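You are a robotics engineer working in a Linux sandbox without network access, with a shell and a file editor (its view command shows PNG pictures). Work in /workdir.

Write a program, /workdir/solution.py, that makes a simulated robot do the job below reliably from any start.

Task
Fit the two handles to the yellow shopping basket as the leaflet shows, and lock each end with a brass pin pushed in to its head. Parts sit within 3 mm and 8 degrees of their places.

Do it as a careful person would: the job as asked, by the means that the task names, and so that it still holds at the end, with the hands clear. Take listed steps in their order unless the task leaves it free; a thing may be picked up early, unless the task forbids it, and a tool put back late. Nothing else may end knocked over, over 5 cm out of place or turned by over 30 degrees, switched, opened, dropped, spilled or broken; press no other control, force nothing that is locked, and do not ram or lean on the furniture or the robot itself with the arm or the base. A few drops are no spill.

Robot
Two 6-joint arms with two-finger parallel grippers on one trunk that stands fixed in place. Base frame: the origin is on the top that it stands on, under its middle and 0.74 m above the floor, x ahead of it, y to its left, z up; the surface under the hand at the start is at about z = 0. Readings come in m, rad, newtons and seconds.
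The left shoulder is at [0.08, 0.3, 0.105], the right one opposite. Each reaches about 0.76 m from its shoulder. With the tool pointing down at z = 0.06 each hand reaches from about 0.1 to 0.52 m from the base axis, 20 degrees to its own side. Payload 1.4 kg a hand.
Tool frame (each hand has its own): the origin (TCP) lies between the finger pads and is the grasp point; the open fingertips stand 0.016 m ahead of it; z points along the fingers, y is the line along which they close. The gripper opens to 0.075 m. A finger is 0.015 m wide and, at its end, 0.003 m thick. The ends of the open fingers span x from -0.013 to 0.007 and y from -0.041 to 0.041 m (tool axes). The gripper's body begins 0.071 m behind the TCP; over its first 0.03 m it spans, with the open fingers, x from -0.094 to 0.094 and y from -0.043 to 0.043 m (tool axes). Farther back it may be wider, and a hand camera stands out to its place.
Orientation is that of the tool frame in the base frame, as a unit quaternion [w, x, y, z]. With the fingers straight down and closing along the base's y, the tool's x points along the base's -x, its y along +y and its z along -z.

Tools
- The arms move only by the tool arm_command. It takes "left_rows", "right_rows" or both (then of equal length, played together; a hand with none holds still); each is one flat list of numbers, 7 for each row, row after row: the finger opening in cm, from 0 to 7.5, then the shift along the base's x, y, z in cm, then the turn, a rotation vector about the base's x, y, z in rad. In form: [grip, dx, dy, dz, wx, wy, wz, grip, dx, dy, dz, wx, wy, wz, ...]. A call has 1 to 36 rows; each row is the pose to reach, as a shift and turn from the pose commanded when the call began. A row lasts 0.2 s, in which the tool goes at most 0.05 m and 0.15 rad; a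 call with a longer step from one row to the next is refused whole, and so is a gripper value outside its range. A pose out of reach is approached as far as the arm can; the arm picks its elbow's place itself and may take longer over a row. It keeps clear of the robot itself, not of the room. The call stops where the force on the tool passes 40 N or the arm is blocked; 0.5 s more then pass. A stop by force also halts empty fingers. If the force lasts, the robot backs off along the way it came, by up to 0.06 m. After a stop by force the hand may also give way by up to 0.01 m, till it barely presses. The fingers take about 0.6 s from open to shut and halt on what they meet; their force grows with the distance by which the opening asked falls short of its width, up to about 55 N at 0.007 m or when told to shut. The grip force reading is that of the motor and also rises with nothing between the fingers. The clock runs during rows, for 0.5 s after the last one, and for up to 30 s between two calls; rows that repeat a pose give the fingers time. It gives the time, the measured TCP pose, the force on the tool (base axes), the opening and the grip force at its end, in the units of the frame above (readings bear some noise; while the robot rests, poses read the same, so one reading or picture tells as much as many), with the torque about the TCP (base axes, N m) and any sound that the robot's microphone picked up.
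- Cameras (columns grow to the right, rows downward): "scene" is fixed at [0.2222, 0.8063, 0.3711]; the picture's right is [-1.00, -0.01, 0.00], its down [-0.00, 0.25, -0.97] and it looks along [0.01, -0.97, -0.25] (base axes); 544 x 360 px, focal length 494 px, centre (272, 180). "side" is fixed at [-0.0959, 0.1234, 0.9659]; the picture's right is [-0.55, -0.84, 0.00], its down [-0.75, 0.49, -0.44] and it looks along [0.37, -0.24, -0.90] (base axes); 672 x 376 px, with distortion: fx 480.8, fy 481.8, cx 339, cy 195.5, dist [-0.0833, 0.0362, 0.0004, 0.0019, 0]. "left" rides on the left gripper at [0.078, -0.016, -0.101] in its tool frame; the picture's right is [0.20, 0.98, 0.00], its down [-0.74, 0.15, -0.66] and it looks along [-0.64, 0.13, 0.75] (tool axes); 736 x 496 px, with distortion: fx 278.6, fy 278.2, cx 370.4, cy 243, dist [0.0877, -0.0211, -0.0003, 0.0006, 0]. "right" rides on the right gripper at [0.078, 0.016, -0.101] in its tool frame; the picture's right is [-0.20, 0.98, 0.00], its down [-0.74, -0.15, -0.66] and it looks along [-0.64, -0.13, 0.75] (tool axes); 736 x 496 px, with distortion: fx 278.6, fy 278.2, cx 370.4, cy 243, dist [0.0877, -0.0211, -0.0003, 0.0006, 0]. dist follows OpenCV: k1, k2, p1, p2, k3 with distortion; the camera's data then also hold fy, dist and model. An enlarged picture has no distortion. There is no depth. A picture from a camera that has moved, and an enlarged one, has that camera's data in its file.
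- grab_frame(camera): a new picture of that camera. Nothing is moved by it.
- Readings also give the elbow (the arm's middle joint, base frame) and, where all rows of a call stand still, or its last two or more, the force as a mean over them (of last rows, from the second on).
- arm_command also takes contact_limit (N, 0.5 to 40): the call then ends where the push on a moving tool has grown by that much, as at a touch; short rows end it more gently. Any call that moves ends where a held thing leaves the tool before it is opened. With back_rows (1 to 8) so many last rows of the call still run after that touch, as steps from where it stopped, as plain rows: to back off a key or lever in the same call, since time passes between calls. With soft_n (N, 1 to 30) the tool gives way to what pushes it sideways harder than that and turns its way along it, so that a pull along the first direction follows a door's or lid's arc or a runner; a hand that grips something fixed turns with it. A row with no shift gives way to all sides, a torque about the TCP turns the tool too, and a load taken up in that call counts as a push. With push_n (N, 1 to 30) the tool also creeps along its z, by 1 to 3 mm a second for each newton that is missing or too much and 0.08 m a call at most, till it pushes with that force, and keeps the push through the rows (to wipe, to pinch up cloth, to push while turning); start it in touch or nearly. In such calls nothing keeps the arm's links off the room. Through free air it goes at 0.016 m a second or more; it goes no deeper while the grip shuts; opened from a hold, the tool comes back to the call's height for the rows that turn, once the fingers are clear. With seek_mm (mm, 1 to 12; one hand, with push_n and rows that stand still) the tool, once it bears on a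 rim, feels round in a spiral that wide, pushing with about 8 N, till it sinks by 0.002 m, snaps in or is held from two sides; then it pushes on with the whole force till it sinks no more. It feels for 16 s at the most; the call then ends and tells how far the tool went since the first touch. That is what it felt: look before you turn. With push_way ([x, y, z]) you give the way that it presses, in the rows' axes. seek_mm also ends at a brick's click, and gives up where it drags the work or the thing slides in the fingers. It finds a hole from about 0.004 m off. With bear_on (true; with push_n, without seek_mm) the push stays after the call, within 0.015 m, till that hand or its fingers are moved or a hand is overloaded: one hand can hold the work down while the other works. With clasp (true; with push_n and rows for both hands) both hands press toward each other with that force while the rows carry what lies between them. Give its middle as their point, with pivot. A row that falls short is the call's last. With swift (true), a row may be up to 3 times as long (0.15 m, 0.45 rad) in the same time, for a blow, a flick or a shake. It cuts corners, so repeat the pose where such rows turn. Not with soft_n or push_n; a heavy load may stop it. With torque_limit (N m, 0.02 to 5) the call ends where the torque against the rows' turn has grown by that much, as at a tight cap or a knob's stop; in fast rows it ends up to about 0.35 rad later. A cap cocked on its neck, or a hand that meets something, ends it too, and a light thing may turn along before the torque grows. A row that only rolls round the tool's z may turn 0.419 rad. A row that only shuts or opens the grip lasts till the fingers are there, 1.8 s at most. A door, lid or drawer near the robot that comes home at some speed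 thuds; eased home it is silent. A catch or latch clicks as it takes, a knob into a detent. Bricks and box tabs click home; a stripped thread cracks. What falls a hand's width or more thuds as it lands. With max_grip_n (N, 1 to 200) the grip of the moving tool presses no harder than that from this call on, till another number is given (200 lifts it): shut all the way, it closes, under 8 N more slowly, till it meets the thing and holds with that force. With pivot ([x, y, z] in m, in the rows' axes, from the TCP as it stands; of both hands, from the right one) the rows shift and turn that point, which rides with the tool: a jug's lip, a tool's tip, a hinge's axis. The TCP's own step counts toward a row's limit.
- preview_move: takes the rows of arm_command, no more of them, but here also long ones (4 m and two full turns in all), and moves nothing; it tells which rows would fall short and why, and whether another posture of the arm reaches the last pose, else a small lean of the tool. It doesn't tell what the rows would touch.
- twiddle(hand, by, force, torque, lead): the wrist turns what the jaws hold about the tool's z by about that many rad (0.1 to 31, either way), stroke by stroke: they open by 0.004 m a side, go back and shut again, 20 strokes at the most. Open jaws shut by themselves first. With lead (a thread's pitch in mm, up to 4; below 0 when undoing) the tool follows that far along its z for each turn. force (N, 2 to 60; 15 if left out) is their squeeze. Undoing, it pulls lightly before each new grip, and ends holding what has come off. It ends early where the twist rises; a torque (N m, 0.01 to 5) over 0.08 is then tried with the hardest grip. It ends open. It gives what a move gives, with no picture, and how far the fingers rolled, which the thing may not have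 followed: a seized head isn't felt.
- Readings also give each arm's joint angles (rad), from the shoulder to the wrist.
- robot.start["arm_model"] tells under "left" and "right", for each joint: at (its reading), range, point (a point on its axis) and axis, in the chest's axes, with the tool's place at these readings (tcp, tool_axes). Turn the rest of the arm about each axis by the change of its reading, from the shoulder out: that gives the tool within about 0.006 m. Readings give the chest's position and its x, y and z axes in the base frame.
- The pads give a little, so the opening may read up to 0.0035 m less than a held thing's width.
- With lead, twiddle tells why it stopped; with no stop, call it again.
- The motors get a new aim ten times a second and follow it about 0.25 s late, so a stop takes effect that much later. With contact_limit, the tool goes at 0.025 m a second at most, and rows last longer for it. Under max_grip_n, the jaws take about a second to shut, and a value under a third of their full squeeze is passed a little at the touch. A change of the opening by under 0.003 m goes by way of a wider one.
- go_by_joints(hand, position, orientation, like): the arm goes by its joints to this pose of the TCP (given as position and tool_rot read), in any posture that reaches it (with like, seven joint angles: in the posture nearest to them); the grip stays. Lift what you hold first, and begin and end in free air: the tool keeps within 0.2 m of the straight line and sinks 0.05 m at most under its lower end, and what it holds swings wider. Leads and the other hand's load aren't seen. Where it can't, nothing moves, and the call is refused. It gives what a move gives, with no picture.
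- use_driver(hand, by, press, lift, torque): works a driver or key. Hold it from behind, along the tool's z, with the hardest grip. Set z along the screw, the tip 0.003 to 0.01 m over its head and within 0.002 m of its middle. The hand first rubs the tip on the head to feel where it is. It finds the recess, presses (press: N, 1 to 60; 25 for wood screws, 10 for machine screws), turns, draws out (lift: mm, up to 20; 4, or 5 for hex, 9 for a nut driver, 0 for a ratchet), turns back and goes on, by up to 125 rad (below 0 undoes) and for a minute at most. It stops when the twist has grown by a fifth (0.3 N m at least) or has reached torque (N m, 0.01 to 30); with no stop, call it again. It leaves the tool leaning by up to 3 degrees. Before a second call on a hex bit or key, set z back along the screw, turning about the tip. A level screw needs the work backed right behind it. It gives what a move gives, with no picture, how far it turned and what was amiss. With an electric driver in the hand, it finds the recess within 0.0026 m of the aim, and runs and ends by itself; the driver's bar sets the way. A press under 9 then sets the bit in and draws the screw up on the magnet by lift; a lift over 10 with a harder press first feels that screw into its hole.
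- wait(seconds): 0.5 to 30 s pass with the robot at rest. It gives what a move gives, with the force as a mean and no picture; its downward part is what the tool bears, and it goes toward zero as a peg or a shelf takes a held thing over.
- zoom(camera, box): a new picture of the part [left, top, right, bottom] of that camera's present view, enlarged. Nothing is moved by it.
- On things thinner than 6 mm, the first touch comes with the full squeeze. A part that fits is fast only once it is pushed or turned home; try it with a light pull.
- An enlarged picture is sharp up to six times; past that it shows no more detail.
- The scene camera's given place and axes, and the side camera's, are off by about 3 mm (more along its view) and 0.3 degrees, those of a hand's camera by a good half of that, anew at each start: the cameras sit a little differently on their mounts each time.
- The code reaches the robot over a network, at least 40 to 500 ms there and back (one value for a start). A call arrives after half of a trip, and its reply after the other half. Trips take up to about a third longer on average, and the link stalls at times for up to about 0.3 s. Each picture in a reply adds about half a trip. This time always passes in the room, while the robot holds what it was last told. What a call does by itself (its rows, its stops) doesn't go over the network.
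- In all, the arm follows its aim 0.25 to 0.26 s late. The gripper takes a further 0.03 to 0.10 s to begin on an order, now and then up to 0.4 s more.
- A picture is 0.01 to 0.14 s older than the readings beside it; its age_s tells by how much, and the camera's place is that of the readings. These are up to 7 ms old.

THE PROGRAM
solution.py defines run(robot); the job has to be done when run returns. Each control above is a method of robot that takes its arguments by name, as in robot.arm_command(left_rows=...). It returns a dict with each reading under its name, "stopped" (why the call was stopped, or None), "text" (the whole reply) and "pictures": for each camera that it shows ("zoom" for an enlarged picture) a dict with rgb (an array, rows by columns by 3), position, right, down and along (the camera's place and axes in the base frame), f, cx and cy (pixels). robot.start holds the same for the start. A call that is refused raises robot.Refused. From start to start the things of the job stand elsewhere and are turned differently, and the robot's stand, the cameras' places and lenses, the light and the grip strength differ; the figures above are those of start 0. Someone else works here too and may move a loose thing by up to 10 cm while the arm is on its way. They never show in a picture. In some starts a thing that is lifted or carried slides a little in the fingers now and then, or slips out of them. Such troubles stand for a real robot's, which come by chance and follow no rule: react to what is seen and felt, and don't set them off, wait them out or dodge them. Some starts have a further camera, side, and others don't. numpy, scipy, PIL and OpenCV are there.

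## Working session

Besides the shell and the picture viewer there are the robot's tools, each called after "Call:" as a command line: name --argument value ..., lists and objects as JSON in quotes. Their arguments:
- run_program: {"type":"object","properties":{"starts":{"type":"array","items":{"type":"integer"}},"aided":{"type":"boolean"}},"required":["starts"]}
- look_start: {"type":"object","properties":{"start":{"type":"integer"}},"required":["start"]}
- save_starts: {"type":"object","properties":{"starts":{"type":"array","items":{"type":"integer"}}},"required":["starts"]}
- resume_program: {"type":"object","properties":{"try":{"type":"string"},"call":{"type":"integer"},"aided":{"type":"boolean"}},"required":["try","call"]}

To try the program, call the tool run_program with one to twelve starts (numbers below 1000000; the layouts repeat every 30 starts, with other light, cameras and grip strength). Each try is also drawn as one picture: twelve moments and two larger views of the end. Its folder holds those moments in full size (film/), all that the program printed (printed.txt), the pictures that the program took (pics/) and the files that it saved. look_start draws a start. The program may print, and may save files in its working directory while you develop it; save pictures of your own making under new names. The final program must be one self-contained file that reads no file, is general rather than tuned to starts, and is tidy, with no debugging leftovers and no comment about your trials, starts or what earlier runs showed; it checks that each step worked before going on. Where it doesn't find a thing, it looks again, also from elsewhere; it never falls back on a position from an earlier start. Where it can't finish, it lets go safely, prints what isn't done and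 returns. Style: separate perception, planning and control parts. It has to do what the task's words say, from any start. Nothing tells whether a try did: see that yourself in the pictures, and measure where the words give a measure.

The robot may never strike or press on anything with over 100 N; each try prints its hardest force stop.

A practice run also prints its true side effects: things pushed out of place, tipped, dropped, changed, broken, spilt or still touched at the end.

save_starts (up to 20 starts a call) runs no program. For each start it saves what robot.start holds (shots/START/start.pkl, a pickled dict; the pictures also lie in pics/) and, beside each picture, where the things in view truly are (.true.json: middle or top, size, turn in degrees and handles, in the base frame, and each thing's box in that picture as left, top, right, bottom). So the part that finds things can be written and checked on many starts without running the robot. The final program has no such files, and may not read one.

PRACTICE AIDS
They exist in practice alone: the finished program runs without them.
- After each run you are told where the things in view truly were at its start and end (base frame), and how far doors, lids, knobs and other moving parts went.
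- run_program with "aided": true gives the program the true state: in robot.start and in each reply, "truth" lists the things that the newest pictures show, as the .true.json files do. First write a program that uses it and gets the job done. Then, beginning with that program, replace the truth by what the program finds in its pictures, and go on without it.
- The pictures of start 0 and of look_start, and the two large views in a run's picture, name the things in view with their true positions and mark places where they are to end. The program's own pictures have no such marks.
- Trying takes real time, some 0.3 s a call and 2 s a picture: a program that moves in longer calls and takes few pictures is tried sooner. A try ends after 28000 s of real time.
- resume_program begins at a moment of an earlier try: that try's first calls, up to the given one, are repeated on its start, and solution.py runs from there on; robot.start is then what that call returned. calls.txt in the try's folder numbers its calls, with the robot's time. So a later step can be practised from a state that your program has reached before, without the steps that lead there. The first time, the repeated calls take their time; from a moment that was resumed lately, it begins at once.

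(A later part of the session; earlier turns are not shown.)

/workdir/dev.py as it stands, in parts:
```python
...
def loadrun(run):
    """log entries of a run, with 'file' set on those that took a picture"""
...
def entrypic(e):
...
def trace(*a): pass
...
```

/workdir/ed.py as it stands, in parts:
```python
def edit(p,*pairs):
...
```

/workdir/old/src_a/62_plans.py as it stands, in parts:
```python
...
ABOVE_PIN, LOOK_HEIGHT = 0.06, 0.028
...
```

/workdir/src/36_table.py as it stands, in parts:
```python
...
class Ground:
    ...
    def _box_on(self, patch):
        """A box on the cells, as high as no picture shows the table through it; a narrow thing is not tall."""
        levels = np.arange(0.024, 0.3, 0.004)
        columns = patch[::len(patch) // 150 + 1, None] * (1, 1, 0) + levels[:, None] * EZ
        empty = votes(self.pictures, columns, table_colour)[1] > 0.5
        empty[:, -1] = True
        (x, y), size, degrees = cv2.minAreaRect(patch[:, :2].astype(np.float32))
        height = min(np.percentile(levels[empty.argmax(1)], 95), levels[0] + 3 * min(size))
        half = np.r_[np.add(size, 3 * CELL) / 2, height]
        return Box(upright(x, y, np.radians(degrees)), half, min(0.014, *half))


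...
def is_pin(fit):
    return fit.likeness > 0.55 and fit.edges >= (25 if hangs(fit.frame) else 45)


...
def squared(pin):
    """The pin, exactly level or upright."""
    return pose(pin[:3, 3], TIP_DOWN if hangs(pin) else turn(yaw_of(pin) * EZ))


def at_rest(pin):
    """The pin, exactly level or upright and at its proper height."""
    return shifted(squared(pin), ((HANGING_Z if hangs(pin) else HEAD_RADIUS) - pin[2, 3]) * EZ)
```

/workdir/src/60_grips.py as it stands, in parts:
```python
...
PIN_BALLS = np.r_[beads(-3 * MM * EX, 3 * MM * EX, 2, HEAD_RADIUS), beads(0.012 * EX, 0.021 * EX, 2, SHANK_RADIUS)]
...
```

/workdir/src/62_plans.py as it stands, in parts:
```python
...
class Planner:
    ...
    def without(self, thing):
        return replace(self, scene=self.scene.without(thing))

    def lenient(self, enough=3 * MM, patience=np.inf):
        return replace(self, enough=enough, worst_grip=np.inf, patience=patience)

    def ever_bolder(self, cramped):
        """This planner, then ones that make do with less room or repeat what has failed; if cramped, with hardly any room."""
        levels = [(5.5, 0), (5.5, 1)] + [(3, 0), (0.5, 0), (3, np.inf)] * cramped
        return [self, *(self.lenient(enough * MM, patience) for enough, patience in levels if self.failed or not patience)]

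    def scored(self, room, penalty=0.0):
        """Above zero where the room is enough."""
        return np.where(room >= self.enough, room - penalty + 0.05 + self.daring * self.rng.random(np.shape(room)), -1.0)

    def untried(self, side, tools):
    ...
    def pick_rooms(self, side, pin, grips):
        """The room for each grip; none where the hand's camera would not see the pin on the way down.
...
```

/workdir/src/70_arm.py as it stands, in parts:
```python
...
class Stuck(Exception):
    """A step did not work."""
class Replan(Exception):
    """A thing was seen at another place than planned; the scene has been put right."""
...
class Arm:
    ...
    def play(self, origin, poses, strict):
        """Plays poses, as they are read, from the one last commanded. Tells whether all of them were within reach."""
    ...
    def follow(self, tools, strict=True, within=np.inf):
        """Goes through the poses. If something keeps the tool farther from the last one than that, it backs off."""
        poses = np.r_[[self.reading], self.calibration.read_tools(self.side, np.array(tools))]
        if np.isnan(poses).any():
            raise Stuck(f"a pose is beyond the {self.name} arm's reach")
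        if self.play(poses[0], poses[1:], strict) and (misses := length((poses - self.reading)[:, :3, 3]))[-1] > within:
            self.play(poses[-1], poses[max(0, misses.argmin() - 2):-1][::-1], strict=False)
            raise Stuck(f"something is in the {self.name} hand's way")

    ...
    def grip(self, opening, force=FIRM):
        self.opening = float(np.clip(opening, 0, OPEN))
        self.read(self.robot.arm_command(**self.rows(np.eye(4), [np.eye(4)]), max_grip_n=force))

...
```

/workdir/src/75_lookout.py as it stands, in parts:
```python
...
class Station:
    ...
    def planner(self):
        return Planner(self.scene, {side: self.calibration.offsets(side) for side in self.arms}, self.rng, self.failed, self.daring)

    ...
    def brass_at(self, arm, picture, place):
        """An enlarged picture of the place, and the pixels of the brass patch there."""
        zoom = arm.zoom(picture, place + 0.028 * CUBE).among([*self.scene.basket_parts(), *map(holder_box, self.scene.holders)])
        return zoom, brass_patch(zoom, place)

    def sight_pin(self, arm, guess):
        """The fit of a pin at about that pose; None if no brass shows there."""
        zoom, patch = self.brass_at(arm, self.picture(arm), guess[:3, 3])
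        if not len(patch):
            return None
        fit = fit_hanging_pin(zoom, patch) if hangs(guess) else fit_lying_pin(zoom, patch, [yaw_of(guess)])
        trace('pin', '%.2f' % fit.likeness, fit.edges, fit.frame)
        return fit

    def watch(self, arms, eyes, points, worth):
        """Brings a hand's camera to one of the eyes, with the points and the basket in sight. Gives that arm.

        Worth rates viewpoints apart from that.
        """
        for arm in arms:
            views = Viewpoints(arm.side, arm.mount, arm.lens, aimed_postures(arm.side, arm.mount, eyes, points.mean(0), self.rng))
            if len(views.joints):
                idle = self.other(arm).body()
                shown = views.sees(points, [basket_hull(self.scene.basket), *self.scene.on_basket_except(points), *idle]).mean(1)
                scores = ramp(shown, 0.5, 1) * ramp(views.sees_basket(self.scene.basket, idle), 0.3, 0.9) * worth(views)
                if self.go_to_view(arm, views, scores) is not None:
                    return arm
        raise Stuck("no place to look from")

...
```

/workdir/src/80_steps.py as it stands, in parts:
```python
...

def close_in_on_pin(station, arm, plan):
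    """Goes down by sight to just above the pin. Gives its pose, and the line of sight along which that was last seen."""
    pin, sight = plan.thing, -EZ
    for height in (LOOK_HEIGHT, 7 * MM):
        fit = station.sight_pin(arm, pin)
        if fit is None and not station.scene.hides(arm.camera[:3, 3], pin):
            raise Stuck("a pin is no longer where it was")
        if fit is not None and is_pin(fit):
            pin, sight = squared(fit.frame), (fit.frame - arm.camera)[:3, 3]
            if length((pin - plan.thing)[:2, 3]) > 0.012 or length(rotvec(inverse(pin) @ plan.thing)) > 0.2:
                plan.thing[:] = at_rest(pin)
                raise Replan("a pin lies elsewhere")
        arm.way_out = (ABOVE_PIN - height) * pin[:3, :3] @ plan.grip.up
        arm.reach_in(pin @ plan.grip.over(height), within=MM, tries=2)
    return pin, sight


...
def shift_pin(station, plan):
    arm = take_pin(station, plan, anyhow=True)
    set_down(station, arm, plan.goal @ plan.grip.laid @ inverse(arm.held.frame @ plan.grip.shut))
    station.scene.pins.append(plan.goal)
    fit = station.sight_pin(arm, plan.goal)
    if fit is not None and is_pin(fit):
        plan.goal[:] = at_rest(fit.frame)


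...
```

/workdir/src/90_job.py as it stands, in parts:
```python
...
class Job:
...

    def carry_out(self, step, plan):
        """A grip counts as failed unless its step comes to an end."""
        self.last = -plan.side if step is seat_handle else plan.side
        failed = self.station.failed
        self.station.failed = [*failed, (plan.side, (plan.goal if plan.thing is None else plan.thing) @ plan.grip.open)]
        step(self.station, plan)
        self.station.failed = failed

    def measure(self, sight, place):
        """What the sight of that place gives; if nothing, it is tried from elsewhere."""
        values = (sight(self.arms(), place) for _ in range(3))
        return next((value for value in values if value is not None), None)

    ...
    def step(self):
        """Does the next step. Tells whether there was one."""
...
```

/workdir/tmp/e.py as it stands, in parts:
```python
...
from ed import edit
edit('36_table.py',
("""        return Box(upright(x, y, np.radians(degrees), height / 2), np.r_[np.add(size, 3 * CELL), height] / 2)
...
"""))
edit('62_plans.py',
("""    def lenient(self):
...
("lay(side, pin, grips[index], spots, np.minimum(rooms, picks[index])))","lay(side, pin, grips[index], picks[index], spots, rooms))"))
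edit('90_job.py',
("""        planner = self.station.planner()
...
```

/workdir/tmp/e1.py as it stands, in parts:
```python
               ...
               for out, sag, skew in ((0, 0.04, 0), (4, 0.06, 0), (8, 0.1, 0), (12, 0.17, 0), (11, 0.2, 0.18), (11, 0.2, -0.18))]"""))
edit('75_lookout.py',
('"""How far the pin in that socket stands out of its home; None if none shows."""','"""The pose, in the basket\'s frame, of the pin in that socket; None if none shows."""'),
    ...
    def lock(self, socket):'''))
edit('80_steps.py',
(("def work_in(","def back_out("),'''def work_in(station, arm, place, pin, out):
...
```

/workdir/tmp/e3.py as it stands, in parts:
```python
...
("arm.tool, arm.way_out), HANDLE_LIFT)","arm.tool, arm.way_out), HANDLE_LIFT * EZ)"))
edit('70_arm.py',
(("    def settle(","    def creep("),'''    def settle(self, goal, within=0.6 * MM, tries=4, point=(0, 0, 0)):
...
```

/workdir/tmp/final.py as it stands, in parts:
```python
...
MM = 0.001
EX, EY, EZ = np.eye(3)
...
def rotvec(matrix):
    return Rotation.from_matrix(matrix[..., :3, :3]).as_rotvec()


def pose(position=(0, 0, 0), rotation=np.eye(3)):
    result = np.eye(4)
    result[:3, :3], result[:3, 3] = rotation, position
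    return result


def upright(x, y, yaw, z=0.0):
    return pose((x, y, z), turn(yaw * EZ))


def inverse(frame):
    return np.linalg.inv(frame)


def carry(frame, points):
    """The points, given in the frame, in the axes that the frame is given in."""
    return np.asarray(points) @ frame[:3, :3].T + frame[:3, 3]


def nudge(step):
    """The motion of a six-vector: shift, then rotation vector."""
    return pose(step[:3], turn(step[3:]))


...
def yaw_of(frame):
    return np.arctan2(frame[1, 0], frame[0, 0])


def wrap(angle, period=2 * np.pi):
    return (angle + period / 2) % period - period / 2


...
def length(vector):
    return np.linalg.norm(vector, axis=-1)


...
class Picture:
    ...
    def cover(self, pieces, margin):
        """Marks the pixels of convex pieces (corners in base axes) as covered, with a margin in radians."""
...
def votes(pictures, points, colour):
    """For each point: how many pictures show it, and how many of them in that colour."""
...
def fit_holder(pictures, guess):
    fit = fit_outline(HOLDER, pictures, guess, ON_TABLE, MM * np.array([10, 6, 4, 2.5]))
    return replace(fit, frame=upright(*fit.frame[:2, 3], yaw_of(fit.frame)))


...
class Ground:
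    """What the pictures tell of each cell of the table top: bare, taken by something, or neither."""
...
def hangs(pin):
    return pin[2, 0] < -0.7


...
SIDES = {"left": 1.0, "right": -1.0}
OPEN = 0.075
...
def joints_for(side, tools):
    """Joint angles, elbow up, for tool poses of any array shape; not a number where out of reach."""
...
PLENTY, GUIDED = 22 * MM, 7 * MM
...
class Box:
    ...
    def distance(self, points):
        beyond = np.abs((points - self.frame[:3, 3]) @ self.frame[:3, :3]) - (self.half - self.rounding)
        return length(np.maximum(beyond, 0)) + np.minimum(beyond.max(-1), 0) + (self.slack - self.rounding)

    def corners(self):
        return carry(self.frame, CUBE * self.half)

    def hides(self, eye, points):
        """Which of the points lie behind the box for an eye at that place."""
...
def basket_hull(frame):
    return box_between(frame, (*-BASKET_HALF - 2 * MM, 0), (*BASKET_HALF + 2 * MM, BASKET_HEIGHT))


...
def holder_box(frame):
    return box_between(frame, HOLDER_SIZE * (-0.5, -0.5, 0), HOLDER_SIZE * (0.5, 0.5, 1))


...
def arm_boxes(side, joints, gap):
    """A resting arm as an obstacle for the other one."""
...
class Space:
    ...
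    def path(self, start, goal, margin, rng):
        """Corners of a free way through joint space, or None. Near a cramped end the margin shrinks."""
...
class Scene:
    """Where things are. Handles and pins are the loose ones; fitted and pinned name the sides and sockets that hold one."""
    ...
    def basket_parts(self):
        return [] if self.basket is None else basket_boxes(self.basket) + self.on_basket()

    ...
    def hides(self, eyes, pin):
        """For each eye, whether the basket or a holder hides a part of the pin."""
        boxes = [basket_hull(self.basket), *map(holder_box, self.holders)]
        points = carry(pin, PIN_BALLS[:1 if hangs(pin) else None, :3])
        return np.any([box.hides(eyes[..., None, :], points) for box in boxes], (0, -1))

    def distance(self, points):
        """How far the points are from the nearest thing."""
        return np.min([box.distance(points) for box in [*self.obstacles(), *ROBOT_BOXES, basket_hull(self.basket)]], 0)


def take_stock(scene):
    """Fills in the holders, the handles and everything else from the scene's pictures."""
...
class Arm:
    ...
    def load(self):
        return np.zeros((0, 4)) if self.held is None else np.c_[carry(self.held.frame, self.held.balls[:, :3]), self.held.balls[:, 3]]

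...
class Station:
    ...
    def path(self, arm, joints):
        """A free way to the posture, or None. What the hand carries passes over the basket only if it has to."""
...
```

```bash
cd /workdir; cat > tmp/t4.py <<'E'
import sys,time; sys.path.insert(0,'/workdir')
from dev import *
import collections
R=collections.defaultdict(list)
def spy(self,patch):
    levels = np.arange(0.024, 0.3, 0.004)
    columns = patch[::len(patch) // 150 + 1, None] * (1, 1, 0) + levels[:, None] * EZ
    empty = votes(self.pictures, columns, table_colour)[1] > 0.5; empty[:, -1] = True
    c=carry(M,patch.mean(0)); t=min(T,key=lambda t:length(c[:2]-t['centre'][:2]))
    name=t['name']+' %d'%(1e3*(t['centre'][2]+t['size'][2]/2)) if length(c[:2]-t['centre'][:2])<.03+max(t['size'][:2])/4 else '?'
    R[name].append([*np.percentile(levels[empty.argmax(1)],(35,50,60,75,95))*1e3,min(cv2.minAreaRect(patch[:, :2].astype(np.float32))[1])*1e3])
    return old(self,patch)
old=Ground._box_on; Ground._box_on=spy
for run in sorted(glob.glob('runs/037*')+glob.glob('runs/035*')):
    L=loadrun(run); K=pickle.load(open(run+'/scenes.pkl','rb'))[0]
    T=[t for e in L[:K['n']] for t in e['truth'] or []]
    b=[t for t in T if t['name']=='shopping basket'][0]; B=K['scene']['basket']
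    M=upright(*b['centre'][:2],yaw_of(B)+wrap(np.radians(b['yaw']+90)-yaw_of(B),np.pi))@inverse(B)
    E=[e for e in L[:K['n']] if e['name']=='grab_frame'][6:]; sc=Scene(B,pins=K['scene']['pins'])
    for e in E:
        S=None; P=entrypic(e); x=L[e['n']]['extra']; h=e['kw']['camera']; P.camera=B@inverse(x['basket'])@x[h][0]@x[h][1]
        o=[k for k in SIDES if k!=h][0]
        P.cover([b.corners() for b in arm_boxes(SIDES[o],joints_for(SIDES[o],x[o][0]),OPEN)+arm_boxes(SIDES[h],joints_for(SIDES[h],x[h][0]),OPEN)[:2]],.02)
        sc.pictures.append(P.without([basket_hull(B),*sc.basket_parts()]))
    take_stock(sc)
for k,v in R.items(): print(k.ljust(24),len(v),'min',np.min(v,0).round(),'med',np.median(v,0).round(),'max',np.max(v,0).round())
E
python tmp/t4.py
```

```text
roller 21                32 min [24. 24. 28. 32. 40. 28.] med [24. 32. 40. 48. 65. 36.] max [ 36.  52.  60.  76. 122.  48.]
straightener base 60     15 min [ 40.  56.  68.  84. 160.  88.] med [ 72. 100. 124. 166. 296.  92.] max [168. 296. 296. 296. 296. 112.]
strap guide 33           16 min [24. 24. 30. 36. 42. 20.] med [24. 32. 36. 40. 48. 24.] max [32. 36. 40. 48. 56. 28.]
brass spacer 22          32 min [24. 24. 24. 24. 32. 16.] med [24. 24. 28. 32. 38. 17.] max [31. 38. 42. 55. 72. 25.]
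wing nut 20              32 min [24. 24. 24. 24. 24. 12.] med [24. 24. 24. 24. 24. 14.] max [24. 24. 24. 24. 32. 18.]
cover plate 20           6 min [36. 44. 52. 60. 80. 72.] med [40. 54. 64. 78. 98. 76.] max [ 48.  64.  84. 108. 296.  76.]
?                        60 min [24. 24. 24. 24. 24.  8.] med [24. 24. 24. 26. 37. 22.] max [296. 296. 296. 296. 296. 144.]
plate rest 14            1 min [32. 44. 55. 68. 88. 76.] med [32. 44. 55. 68. 88. 76.] max [32. 44. 55. 68. 88. 76.]
```

```bash
cd /workdir; cat > tmp/t5.py <<'E'
import sys,time,re; sys.path.insert(0,'/workdir')
from dev import *
def pinframe(x): return upright(*x['centre'][:2],np.radians(x['yaw']+90),.0055)@pose((-.0083,0,0))
for run in sorted(glob.glob('runs/037*')+glob.glob('runs/035*')):
    L=loadrun(run)
    for l in open(run+'/trace.txt'):
        w=l.split()
        if w[2]!='pin': continue
        n=int(w[0]); v=np.array(re.search(r'\[(.*)\]',l).group(1).split(),float)/[1e3,1e3,1e3,57.3,57.3,57.3]; pin=nudge(v)
        if hangs(pin): continue
        e=L[n-2]; sc=e['extra']['scene']; H=min(sc['holders'],key=lambda h:holder_box(h).distance(pin[:3,3]))
        if holder_box(H).distance(carry(pin,.008*EX))>.035: continue
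        P=entrypic(e); t=time.time(); f=fit_holder([P.without([basket_hull(sc['basket'])])],H); t=time.time()-t
        T=e['truth']; th=[x for x in T if x['name']=='handle holder']; tp=[x for x in T if x['name']=='brass pin']
        if not th or not tp: continue
        th=min(th,key=lambda x:length(x['centre']-H[:3,3])); tp=min(tp,key=lambda x:length(x['centre']-pin[:3,3]))
        TH=upright(*th['centre'][:2],yaw_of(H)+wrap(np.radians(th['yaw']+90)-yaw_of(H),np.pi)); true=carry(inverse(TH),tp['centre']); c=carry(pin,.0083*EX)
        print(run[5:],n,'true',(true[:2]*1e3).round(),'survey err',((carry(inverse(H),c)-true)[:2]*1e3).round(1),'refit err',((carry(inverse(f.frame),c)-true)[:2]*1e3).round(1),'%.2f'%f.likeness,f.edges,'%.2fs'%t)
E
python tmp/t5.py
```

```text
035_start113 274 true [-13. -63.] survey err [-0.7 -1.3] refit err [-0.2  0.5] 1.00 40 0.02s
035_start113 277 true [-13. -63.] survey err [-0.5 -0.5] refit err [-0.1  0.4] 1.00 42 0.02s
035_start113 354 true [-62.  54.] survey err [1.6 1.1] refit err [-0.1 -0.1] 1.00 34 0.02s
035_start113 359 true [-62.  54.] survey err [1.6 0.7] refit err [-1.1  0.2] 1.00 34 0.02s
035_start113 417 true [-62.  54.] survey err [-2.7  1.3] refit err [-0.4  3. ] 0.97 59 0.02s
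035_start113 421 true [-62.  54.] survey err [-2.5  1.9] refit err [-0.4  2.4] 0.91 53 0.02s
035_start113 447 true [-107.  -22.] survey err [ 0.1 -0.1] refit err [-0.2 -1.4] 1.00 47 0.02s
035_start86 454 true [-67. -56.] survey err [ 0.2 -2. ] refit err [0.5 0.5] 1.00 38 0.02s
035_start86 459 true [-67. -56.] survey err [-0.  -1.7] refit err [0.1 0.6] 1.00 34 0.02s
035_start89 212 true [-23.  80.] survey err [-2.1 -0.7] refit err [0.4 0.2] 1.00 58 0.01s
035_start89 217 true [-23.  80.] survey err [-2.2 -0.3] refit err [0.6 0.2] 1.00 41 0.02s
035_start89 294 true [-22.  72.] survey err [-0.6 -0.9] refit err [0.4 0. ] 1.00 48 0.02s
035_start89 299 true [-22.  72.] survey err [-0.5 -0.2] refit err [ 0.4 -0. ] 1.00 43 0.02s
037_start130 354 true [ 61. -63.] survey err [-3.6  2.6] refit err [-0.  -0.2] 1.00 49 0.02s
037_start130 358 true [ 61. -63.] survey err [-2.6  3.7] refit err [-0.2 -0.2] 1.00 45 0.02s
037_start134 341 true [-89.  17.] survey err [-1.4  0.3] refit err [-0.6  0.3] 1.00 40 0.02s
037_start134 345 true [-89.  17.] survey err [-2.1  0.5] refit err [-1.1  0.4] 1.00 32 0.02s
037_start139 330 true [-107.   19.] survey err [ 0.9 -0.7] refit err [-0.6 -0.9] 1.00 34 0.02s
037_start139 333 true [-107.   19.] survey err [ 1.  -0.7] refit err [-0.4 -0.8] 1.00 30 0.02s
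037_start141 372 true [ 32. -54.] survey err [-2.7  0.2] refit err [ 0.2 -0.5] 1.00 50 0.02s
037_start141 376 true [ 32. -54.] survey err [-2.5  1.8] refit err [0.2 0.1] 1.00 50 0.02s
037_start143 292 true [-14. -64.] survey err [-1.3 -0.4] refit err [-0.1  1. ] 1.00 49 0.02s
037_start143 296 true [-14. -64.] survey err [-1.3 -0.4] refit err [0.2 0.7] 1.00 47 0.02s
037_start143 396 true [-62.  54.] survey err [1.2 1.2] refit err [0.1 0.3] 1.00 34 0.02s
037_start143 401 true [-62.  54.] survey err [3.  0.9] refit err [0.1 0.4] 1.00 34 0.02s
037_start143 452 true [-62.  54.] survey err [-3.2  2.2] refit err [0.  3.3] 0.97 64 0.02s
037_start143 457 true [-62.  54.] survey err [-3.2  2.5] refit err [-0.1  3.1] 0.95 54 0.02s
037_start173 269 true [-14. -64.] survey err [-3.6 -1. ] refit err [0.2 1.2] 1.00 48 0.02s
037_start173 272 true [-14. -64.] survey err [-3.4 -0.8] refit err [0.3 1.1] 1.00 43 0.01s
037_start173 373 true [-62.  54.] survey err [1.4 1.7] refit err [-0.7  0. ] 1.00 76 0.02s
037_start173 378 true [-62.  54.] survey err [1.9 1.9] refit err [ 0.5 -0.2] 1.00 54 0.01s
037_start173 426 true [-62.  54.] survey err [-3.4  1.7] refit err [-2.1  0.3] 1.00 55 0.02s
037_start173 429 true [-62.  54.] survey err [-3.7  1.9] refit err [-2.4  0.4] 1.00 47 0.01s
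037_start173 477 true [-62.  54.] survey err [-2.4  3. ] refit err [-0.4  1.3] 0.97 32 0.01s
037_start173 482 true [-62.  54.] survey err [-1.5  2.2] refit err [-0.6  0.9] 0.97 31 0.02s
```

```bash
cd /workdir; python - <<'E'
from ed import edit
edit('36_table.py',
('"""A box on the cells, as high as no picture shows the table through it; a narrow thing is not tall."""','"""A box on the cells, so high that the table shows above most of them; a narrow thing is not tall."""'),
("np.percentile(levels[empty.argmax(1)], 95)","np.percentile(levels[empty.argmax(1)], 70)"))
edit('62_plans.py',
("levels = [(5.5, 0), (5.5, 1)] +","levels = [(7, 0), (5.5, 0), (5.5, 1)] +"),
('''        """Above zero where the room is enough."""
        return np.where(room >= self.enough, room - penalty + 0.05 + self.daring * self.rng.random(np.shape(room)), -1.0)
''','''        """Above zero where the room is enough. The last few millimetres count most."""
        score = 0.05 + room - 2 * np.maximum(0, 8 * MM - room) - penalty + self.daring * self.rng.random(np.shape(room))
        return np.where(room >= self.enough, score, -1.0)
'''))
edit('70_arm.py',
('''        """Goes through the poses. If something keeps the tool farther from the last one than that, it backs off."""
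''','''        """Goes through the poses. If something keeps the tool farther from the last one than that, it backs off.

        A stretched arm sags by itself, so ending too low counts half.
        """
'''),
('''        if self.play(poses[0], poses[1:], strict) and (misses := length((poses - self.reading)[:, :3, 3]))[-1] > within:
            self.play(poses[-1], poses[max(0, misses.argmin() - 2):-1][::-1], strict=False)
''','''        in_reach = self.play(poses[0], poses[1:], strict)
        misses = (poses - self.reading)[:, :3, 3]
        if in_reach and length(np.minimum(misses[-1], misses[-1] * (1, 1, 0.5))) > within:
            self.play(poses[-1], poses[max(0, length(misses).argmin() - 2):-1][::-1], strict=False)
'''))
edit('75_lookout.py',
('''    def sight_pin(self, arm, guess):
        """The fit of a pin at about that pose; None if no brass shows there."""
        zoom, patch = self.brass_at(arm, self.picture(arm), guess[:3, 3])
''','''    def sight_pin(self, arm, picture, guess):
        """The fit of a pin at about that pose; None if no brass shows there."""
        zoom, patch = self.brass_at(arm, picture, guess[:3, 3])
'''),
('''    def watch(self, arms, eyes, points, worth):''','''    def sight_holder(self, picture, holder):
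        """Puts the holder's place right, if the picture shows it well."""
        fit = fit_holder([picture.without([basket_hull(self.scene.basket)])], holder)
        trace('holder', '%.2f' % fit.likeness, fit.edges, inverse(holder) @ fit.frame)
        if fit.likeness > 0.85 and fit.edges >= 25:
            holder[:] = fit.frame

    def watch(self, arms, eyes, points, worth):'''))
edit('80_steps.py',
(('def close_in_on_pin','        arm.way_out = (ABOVE_PIN - height)'),'''def review_grip(station, picture, plan, pin):
    """Notes where the picture shows the pin and any holder beside it, and checks that the plan still suits them."""
    def room():
        return station.planner().lenient(GUIDED).pick_rooms(plan.side, plan.thing, [plan.grip])[0]

    if length((pin - plan.thing)[:2, 3]) > 0.012 or length(rotvec(inverse(pin) @ plan.thing)) > 0.2:
        plan.thing[:] = at_rest(pin)
        raise Replan("a pin lies elsewhere")
    for holder in station.scene.holders:
        if holder_box(holder).distance(carry(pin, PIN_BALLS[:, :3])).min() < 0.025 and not hangs(pin):
            planned = room()
            plan.thing[:] = at_rest(pin)
            station.sight_holder(picture, holder)
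            trace('room', planned, room())
            if room() < min(GUIDED, planned - MM):
                raise Replan("a pin lies too close to a holder for this grip")


def close_in_on_pin(station, arm, plan):
    """Goes down by sight to just above the pin. Gives its pose, and the line of sight along which that was last seen."""
    pin, sight = plan.thing, -EZ
    for height in (LOOK_HEIGHT, 7 * MM):
        picture = station.picture(arm)
        fit = station.sight_pin(arm, picture, pin)
        if fit is None and not station.scene.hides(picture.eye, pin):
            raise Stuck("a pin is no longer where it was")
        if fit is not None and is_pin(fit):
            pin, sight = squared(fit.frame), fit.frame[:3, 3] - picture.eye
            review_grip(station, picture, plan, pin)
'''),
("station.sight_pin(arm, plan.goal)","station.sight_pin(arm, station.picture(arm), plan.goal)"))
edit('90_job.py',
(('    def carry_out(self','    def measure('),'''    def carry_out(self, step, plan):
        """Does the step, and notes its grip if it fails."""
        self.last = -plan.side if step is seat_handle else plan.side
        tool = (plan.goal if plan.thing is None else plan.thing) @ plan.grip.open
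        try:
            step(self.station, plan)
        except (Stuck, self.robot.Refused):
            self.station.failed.append((plan.side, tool))
            raise

'''))
E
sed -n '/^def review_grip/,/^def straddle_pin/p' src/80_steps.py; sed -n '/def carry_out/,/def confirm_handle/p' src/90_job.py; sed -n '/^class Picture/,/^def /p' src/30_picture.py | head -90
```

```text
def review_grip(station, picture, plan, pin):
    """Notes where the picture shows the pin and any holder beside it, and checks that the plan still suits them."""
    def room():
        return station.planner().lenient(GUIDED).pick_rooms(plan.side, plan.thing, [plan.grip])[0]

    if length((pin - plan.thing)[:2, 3]) > 0.012 or length(rotvec(inverse(pin) @ plan.thing)) > 0.2:
        plan.thing[:] = at_rest(pin)
        raise Replan("a pin lies elsewhere")
    for holder in station.scene.holders:
        if holder_box(holder).distance(carry(pin, PIN_BALLS[:, :3])).min() < 0.025 and not hangs(pin):
            planned = room()
            plan.thing[:] = at_rest(pin)
            station.sight_holder(picture, holder)
            trace('room', planned, room())
            if room() < min(GUIDED, planned - MM):
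                raise Replan("a pin lies too close to a holder for this grip")


def close_in_on_pin(station, arm, plan):
    """Goes down by sight to just above the pin. Gives its pose, and the line of sight along which that was last seen."""
    pin, sight = plan.thing, -EZ
    for height in (LOOK_HEIGHT, 7 * MM):
        picture = station.picture(arm)
        fit = station.sight_pin(arm, picture, pin)
        if fit is None and not station.scene.hides(picture.eye, pin):
            raise Stuck("a pin is no longer where it was")
        if fit is not None and is_pin(fit):
            pin, sight = squared(fit.frame), fit.frame[:3, 3] - picture.eye
            review_grip(station, picture, plan, pin)
        arm.way_out = (ABOVE_PIN - height) * pin[:3, :3] @ plan.grip.up
        arm.reach_in(pin @ plan.grip.over(height), within=MM, tries=2)
    return pin, sight


def straddle_pin(arm, grip, seen, sight):
    def carry_out(self, step, plan):
        """Does the step, and notes its grip if it fails."""
        self.last = -plan.side if step is seat_handle else plan.side
        tool = (plan.goal if plan.thing is None else plan.thing) @ plan.grip.open
        try:
            step(self.station, plan)
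        except (Stuck, self.robot.Refused):
            self.station.failed.append((plan.side, tool))
            raise

    def measure(self, sight, place):
        """What the sight of that place gives; if nothing, it is tried from elsewhere."""
        values = (sight(self.arms(), place) for _ in range(3))
        return next((value for value in values if value is not None), None)

    def confirm_handle(self, face):
class Picture:
    """One picture with its lens and the pose of its camera in base axes."""

    def __init__(self, data, balance=1.0):
        self.rgb = np.asarray(data["rgb"], np.float32) * np.float32(balance)
        self.height, self.width = self.rgb.shape[:2]
        self.focal = np.array([data["f"], data.get("fy", data["f"])], float)
        self.centre = np.array([data["cx"], data["cy"]], float) - 0.5
        self.dist = np.array(data.get("dist", np.zeros(5)), float)
        axes = np.column_stack([data["right"], data["down"], data["along"]])
        self.camera = pose(data["position"], Rotation.from_matrix(axes).as_matrix())
        self.free = np.ones((self.height, self.width), np.float32)
        self.hiding = []

    @property
    def eye(self):
        return self.camera[:3, 3]

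    def project(self, points):
        """The pixels of points given in the camera's axes."""
        depth = points[..., 2]
        x, y = (points[..., i] / np.maximum(depth, 1e-3) for i in (0, 1))
        k1, k2, p1, p2, k3 = self.dist
        r2 = x * x + y * y
        gain = 1 + r2 * (k1 + r2 * (k2 + r2 * k3))
        bent = np.stack([x * gain + 2 * p1 * x * y + p2 * (r2 + 2 * x * x),
                         y * gain + p1 * (r2 + 2 * y * y) + 2 * p2 * x * y], -1)
        bent[(r2 > 3.0) | (depth < 0.01)] = -50.0
        return bent * self.focal + self.centre

    def pixels(self, points):
        """The pixels of points given in base axes."""
        return self.project((np.asarray(points) - self.eye) @ self.camera[:3, :3])

    def on_level(self, pixels, height):
        """Where the rays of the pixels (N, 2) meet a level plane; far away if they don't."""
        lens = np.array([[self.focal[0], 0, self.centre[0]], [0, self.focal[1], self.centre[1]], [0, 0, 1]])
        flat = cv2.undistortPoints(np.array(pixels, float).reshape(-1, 1, 2), lens, self.dist)[:, 0]
        rays = np.c_[flat, np.ones(len(flat))] @ self.camera[:3, :3].T
        return self.eye + rays * (height - self.eye[2]) / np.minimum(rays[:, 2:], -1e-3)

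    def shows(self, pixels):
        """Which pixels lie in the picture and are not covered."""
        return sample(self.free, pixels, cv2.BORDER_CONSTANT) > 0.99

    def sees(self, points):
        """Which points show in the picture and lie behind none of its boxes."""
        seen = self.shows(self.pixels(points))
        for box in self.hiding:
            seen[seen] = ~box.hides(self.eye, points[seen])
        return seen

    def colours(self, points):
        return sample(self.rgb, self.pixels(points))

    def among(self, boxes):
        """The same picture, in which the boxes hide what lies behind them."""
        rest = copy.copy(self)
        rest.hiding = boxes
        return rest

    def without(self, boxes, margin=0.01):
        """The same picture with the boxes covered."""
        rest = copy.copy(self)
        rest.cover([box.corners() for box in boxes], margin)
        return rest

    def cover(self, pieces, margin):
        """Marks the pixels of convex pieces (corners in base axes) as covered, with a margin in radians."""
        covered = np.zeros(self.free.shape, np.uint8)
        blend = np.linspace(0, 1, 7)[:, None, None, None]
        for piece in pieces:
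            points = carry(inverse(self.camera), (blend * piece[:, None] + (1 - blend) * piece).reshape(-1, 3))
            points = points[(length(points[:, :2]) < 1.7 * points[:, 2]) & (points[:, 2] > 0.01)]
            if len(points) > 2:
                cv2.fillConvexPoly(covered, cv2.convexHull(np.round(self.project(points)).astype(np.int32)), 1)
        self.free = self.free * (cv2.distanceTransform(1 - covered, cv2.DIST_L2, 3) > margin * self.focal[0])


def sample(image, pixels, border=cv2.BORDER_REPLICATE):
```

```bash
cd /workdir && cat build.sh && ./build.sh && wc -l solution.py && diff -r old/src_h src | head -400
```

```text
#!/bin/sh
cd /workdir; cat src/*.py devrun.py ${1:-exp.py} > solution.py; python3 -m py_compile solution.py
3049 solution.py
diff -r old/src_h/36_table.py src/36_table.py
115c115
<         """A box on the cells, as high as no picture shows the table through it; a narrow thing is not tall."""
---
>         """A box on the cells, so high that the table shows above most of them; a narrow thing is not tall."""
121c121
<         height = min(np.percentile(levels[empty.argmax(1)], 95), levels[0] + 3 * min(size))
---
>         height = min(np.percentile(levels[empty.argmax(1)], 70), levels[0] + 3 * min(size))
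diff -r old/src_h/60_grips.py src/60_grips.py
57c57
< def side_grip(tilt, lean=0, reverse=False, skew=0, shank=False):
---
> def side_grip(tilt, lean=0, reverse=False, skew=0, shank=False, narrow=False):
60c60
<     A skewed pin turns square to the fingers as they shut.
---
>     A skewed pin turns square to the fingers as they shut. Narrow fingers fit closer to another thing.
66c66,67
<     opening = 0.022 + 0.012 * abs(skew)
---
>     width = 2 * (SHANK_RADIUS if shank else HEAD_RADIUS)
>     opening = width + 6 * MM if narrow else 0.022 + 0.012 * abs(skew)
68,69c69,70
<     penalty = 0.07 * lean ** 2 + 0.025 * skew ** 2 + 0.003 * abs(tilt) + 5 * MM * shank + 3 * MM * (tilt > 0.7)
<     return Grip(at @ upright(0, 0, skew) @ tool, at @ tool, opening, 2 * (SHANK_RADIUS if shank else HEAD_RADIUS), penalty, up=EZ)
---
>     penalty = 0.07 * lean ** 2 + 0.025 * skew ** 2 + 0.003 * abs(tilt) + (5 * shank + 3 * (tilt > 0.7) + 3 * narrow) * MM
>     return Grip(at @ upright(0, 0, skew) @ tool, at @ tool, opening, width, penalty, up=EZ)
72,75c73,76
< def end_grip(tilt, yaw):
<     """From a lying pin's tip to the back of its head."""
<     tool = fingertips_at(np.array([(PIN_TIP - HEAD_HALF) / 2, 0, -HEAD_RADIUS]), pointing_down(tilt, yaw))
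<     return Grip(tool, tool, 0.042, PIN_TIP + HEAD_HALF, (7 + 0.02 * abs(tilt)) * MM)
---
> def end_grip(tilt, yaw, back):
>     """From a lying pin's tip to the back of its head, with the fingers set back so far towards the camera."""
>     tool = fingertips_at(np.array([(PIN_TIP - HEAD_HALF) / 2, -back * np.sign(yaw), -HEAD_RADIUS]), pointing_down(tilt, yaw))
>     return Grip(tool, tool, 0.042, PIN_TIP + HEAD_HALF, (7 + 0.02 * abs(tilt)) * MM + 0.3 * back)
117,120c118,121
< PIN_GRIPS = [side_grip(tilt, lean, reverse, skew, shank) for tilt, lean, reverse, skew, shank
<              in itertools.product(range(-30, 46, 15), range(-20, 21, 10), BOTH, range(-30, 31, 15), BOTH)
<              if not shank or (tilt >= 30 if reverse else tilt <= 0)]
< PIN_GRIPS += [end_grip(tilt, yaw) for tilt in range(-30, 46, 5) for yaw in (-90, 90)]
---
> PIN_GRIPS = [side_grip(tilt, lean, reverse, skew, shank, narrow) for tilt, lean, reverse, skew, shank, narrow
>              in itertools.product(range(-30, 46, 15), range(-20, 21, 10), BOTH, range(-30, 31, 15), BOTH, BOTH)
>              if (not shank or (tilt >= 30 if reverse else tilt <= 0)) and not (narrow and skew)]
> PIN_GRIPS += [end_grip(*choice) for choice in itertools.product(range(-30, 46, 5), (-90, 90), (0, 3.5 * MM))]
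diff -r old/src_h/62_plans.py src/62_plans.py
42,43c42,43
<     So that a failed choice is not simply repeated, it shuns the tool poses at which a hand has failed, and daring lets
<     it stray from the best choice by that much room.
---
>     So that a failed choice is not simply repeated, it shuns the tool poses at which a hand has failed more often than
>     its patience allows, and daring lets it stray from the best choice by that much room.
51a52
>     patience: float = 0
59,60c60,61
<     def lenient(self, enough=3 * MM):
<         return replace(self, enough=enough, worst_grip=np.inf)
---
>     def lenient(self, enough=3 * MM, patience=np.inf):
>         return replace(self, enough=enough, worst_grip=np.inf, patience=patience)
62,65c63,66
<     def ever_bolder(self):
<         """This planner, then ones that make do with less room, and at last one that repeats what has failed."""
<         planners = [self, *(self.lenient(enough * MM) for enough in (5.5, 3, 0.5))]
<         return planners + [replace(self.lenient(), failed=[])] * bool(self.failed)
---
>     def ever_bolder(self, cramped):
>         """This planner, then ones that make do with less room or repeat what has failed; if cramped, with hardly any room."""
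>         levels = [(7, 0), (5.5, 0), (5.5, 1)] + [(3, 0), (0.5, 0), (3, np.inf)] * cramped
>         return [self, *(self.lenient(enough * MM, patience) for enough, patience in levels if self.failed or not patience)]
68,69c69,71
<         """Above zero where the room is enough."""
<         return np.where(room >= self.enough, room - penalty + 0.05 + self.daring * self.rng.random(np.shape(room)), -1.0)
---
>         """Above zero where the room is enough. The last few millimetres count most."""
>         score = 0.05 + room - 2 * np.maximum(0, 8 * MM - room) - penalty + self.daring * self.rng.random(np.shape(room))
>         return np.where(room >= self.enough, score, -1.0)
73c75
<         rooms = np.full(len(tools), PLENTY)
---
>         failures = np.zeros(len(tools))
75,76c77,78
<             rooms[(length((tools - failed)[:, :3, 3]) < 0.012) & (length(rotvec(tools @ inverse(failed))) < 0.25)] = -1
<         return rooms
---
>             failures += (length((tools - failed)[:, :3, 3]) < 0.012) & (length(rotvec(tools @ inverse(failed))) < 0.25)
>         return np.where(failures > self.patience, -1, PLENTY)
84c86,91
<         """The room for each grip; none where the hand's camera would not see the pin on the way down."""
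---
>         """The room for each grip; none where the hand's camera would not see the pin on the way down.
> 
>         However little room is enough, a finger must not land on a holder.
>         """
>         holders = [rounded(holder_box(holder), max(0.0, 4.5 * MM - self.enough)) for holder in self.scene.holders]
>         beside = self.given(holders=[], others=self.scene.others + holders).without(pin)
91c98
<             rooms[rows] = self.without(pin).space(side, gap).least_room(ways[rows], rooms[rows])
---
>             rooms[rows] = beside.space(side, gap).least_room(ways[rows], rooms[rows])
diff -r old/src_h/70_arm.py src/70_arm.py
119c119,122
<         """Goes through the poses. If something keeps the tool farther from the last one than that, it backs off."""
---
>         """Goes through the poses. If something keeps the tool farther from the last one than that, it backs off.
> 
>         A stretched arm sags by itself, so ending too low counts half.
>         """
123,124c126,129
<         if self.play(poses[0], poses[1:], strict) and (misses := length((poses - self.reading)[:, :3, 3]))[-1] > within:
<             self.play(poses[-1], poses[max(0, misses.argmin() - 2):-1][::-1], strict=False)
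---
>         in_reach = self.play(poses[0], poses[1:], strict)
>         misses = (poses - self.reading)[:, :3, 3]
>         if in_reach and length(np.minimum(misses[-1], misses[-1] * (1, 1, 0.5))) > within:
>             self.play(poses[-1], poses[max(0, length(misses).argmin() - 2):-1][::-1], strict=False)
diff -r old/src_h/75_lookout.py src/75_lookout.py
106c106
<     def sight_pin(self, arm, guess):
---
>     def sight_pin(self, arm, picture, guess):
108c108
<         zoom, patch = self.brass_at(arm, self.picture(arm), guess[:3, 3])
---
>         zoom, patch = self.brass_at(arm, picture, guess[:3, 3])
113a114,120
> 
>     def sight_holder(self, picture, holder):
>         """Puts the holder's place right, if the picture shows it well."""
>         fit = fit_holder([picture.without([basket_hull(self.scene.basket)])], holder)
>         trace('holder', '%.2f' % fit.likeness, fit.edges, inverse(holder) @ fit.frame)
>         if fit.likeness > 0.85 and fit.edges >= 25:
>             holder[:] = fit.frame
diff -r old/src_h/80_steps.py src/80_steps.py
7,8c7,8
< def shut_on(arm, grip, widest=0.0):
<     """Shuts the fingers and checks by their opening that they hold the thing."""
---
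> def shut_on(arm, grip, anyhow=False):
>     """Shuts the fingers and checks by their opening that they hold the thing as planned, or else a pin anyhow."""
11c11,12
<     if not max(grip.width - 4 * MM, 1.2 * MM) < arm.gap < max(grip.width + 2 * MM, widest):
---
>     least, most = (0, max(grip.width + 2 * MM, 0.019)) if anyhow else (grip.width - 4 * MM, grip.width + 2 * MM)
>     if arm.is_empty() or not least < arm.gap < most:
38a40,57
> def review_grip(station, picture, plan, pin):
>     """Notes where the picture shows the pin and any holder beside it, and checks that the plan still suits them."""
>     def room():
>         return station.planner().lenient(GUIDED).pick_rooms(plan.side, plan.thing, [plan.grip])[0]
> 
>     if length((pin - plan.thing)[:2, 3]) > 0.012 or length(rotvec(inverse(pin) @ plan.thing)) > 0.2:
>         plan.thing[:] = at_rest(pin)
>         raise Replan("a pin lies elsewhere")
>     for holder in station.scene.holders:
>         if holder_box(holder).distance(carry(pin, PIN_BALLS[:, :3])).min() < 0.025 and not hangs(pin):
>             planned = room()
>             plan.thing[:] = at_rest(pin)
>             station.sight_holder(picture, holder)
>             trace('room', planned, room())
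>             if room() < min(GUIDED, planned - MM):
>                 raise Replan("a pin lies too close to a holder for this grip")
> 
> 
43,44c62,64
<         fit = station.sight_pin(arm, pin)
<         if fit is None and not station.scene.hides(arm.camera[:3, 3], pin):
---
>         picture = station.picture(arm)
>         fit = station.sight_pin(arm, picture, pin)
>         if fit is None and not station.scene.hides(picture.eye, pin):
47,50c67,68
<             pin, sight = squared(fit.frame), (fit.frame - arm.camera)[:3, 3]
<             if length((pin - plan.thing)[:2, 3]) > 0.012 or length(rotvec(inverse(pin) @ plan.thing)) > 0.2:
<                 plan.thing[:] = at_rest(pin)
<                 raise Replan("a pin lies elsewhere")
---
>             pin, sight = squared(fit.frame), fit.frame[:3, 3] - picture.eye
>             review_grip(station, picture, plan, pin)
74c92
< def take_pin(station, plan, widest=0.0):
---
> def take_pin(station, plan, anyhow=False):
84c102
<     shut_on(arm, grip, widest)
---
>     shut_on(arm, grip, anyhow)
92c110
<     arm = take_pin(station, plan, widest=0.019)
---
>     arm = take_pin(station, plan, anyhow=True)
95c113
<     fit = station.sight_pin(arm, plan.goal)
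---
>     fit = station.sight_pin(arm, station.picture(arm), plan.goal)
292c310
<         plan = replace(station.planner().lenient(), failed=[]).insertion(arm.side, socket, Grip(held, held, 0, 2 * HEAD_RADIUS))
---
>         plan = station.planner().lenient().insertion(arm.side, socket, Grip(held, held, 0, 2 * HEAD_RADIUS))
diff -r old/src_h/90_job.py src/90_job.py
18c18
<         self.last = 1.0
---
>         self.last, self.looked_again = 1.0, False
26,27c26,31
<         """Carries out the first of the options, each a step and a way to plan it, for which there is room."""
<         for planner, (step, find) in itertools.product(self.station.planner().ever_bolder(), options):
---
>         """Carries out the first of the options, each a step and a way to plan it, for which there is room.
> 
>         A cramped step is taken only after another look at the table has shown no better one.
>         """
>         cramped, self.looked_again = self.looked_again, False
>         for planner, (step, find) in itertools.product(self.station.planner().ever_bolder(cramped), options):
34c38
<         """A grip counts as failed unless its step comes to an end."""
---
>         """Does the step, and notes its grip if it fails."""
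36,39c40,45
<         failed = self.station.failed
<         self.station.failed = [*failed, (plan.side, (plan.goal if plan.thing is None else plan.thing) @ plan.grip.open)]
<         step(self.station, plan)
<         self.station.failed = failed
---
>         tool = (plan.goal if plan.thing is None else plan.thing) @ plan.grip.open
>         try:
>             step(self.station, plan)
>         except (Stuck, self.robot.Refused):
>             self.station.failed.append((plan.side, tool))
>             raise
120c126
<                     surveyed = True
---
>                     surveyed, self.looked_again = True, troubles > 0
```

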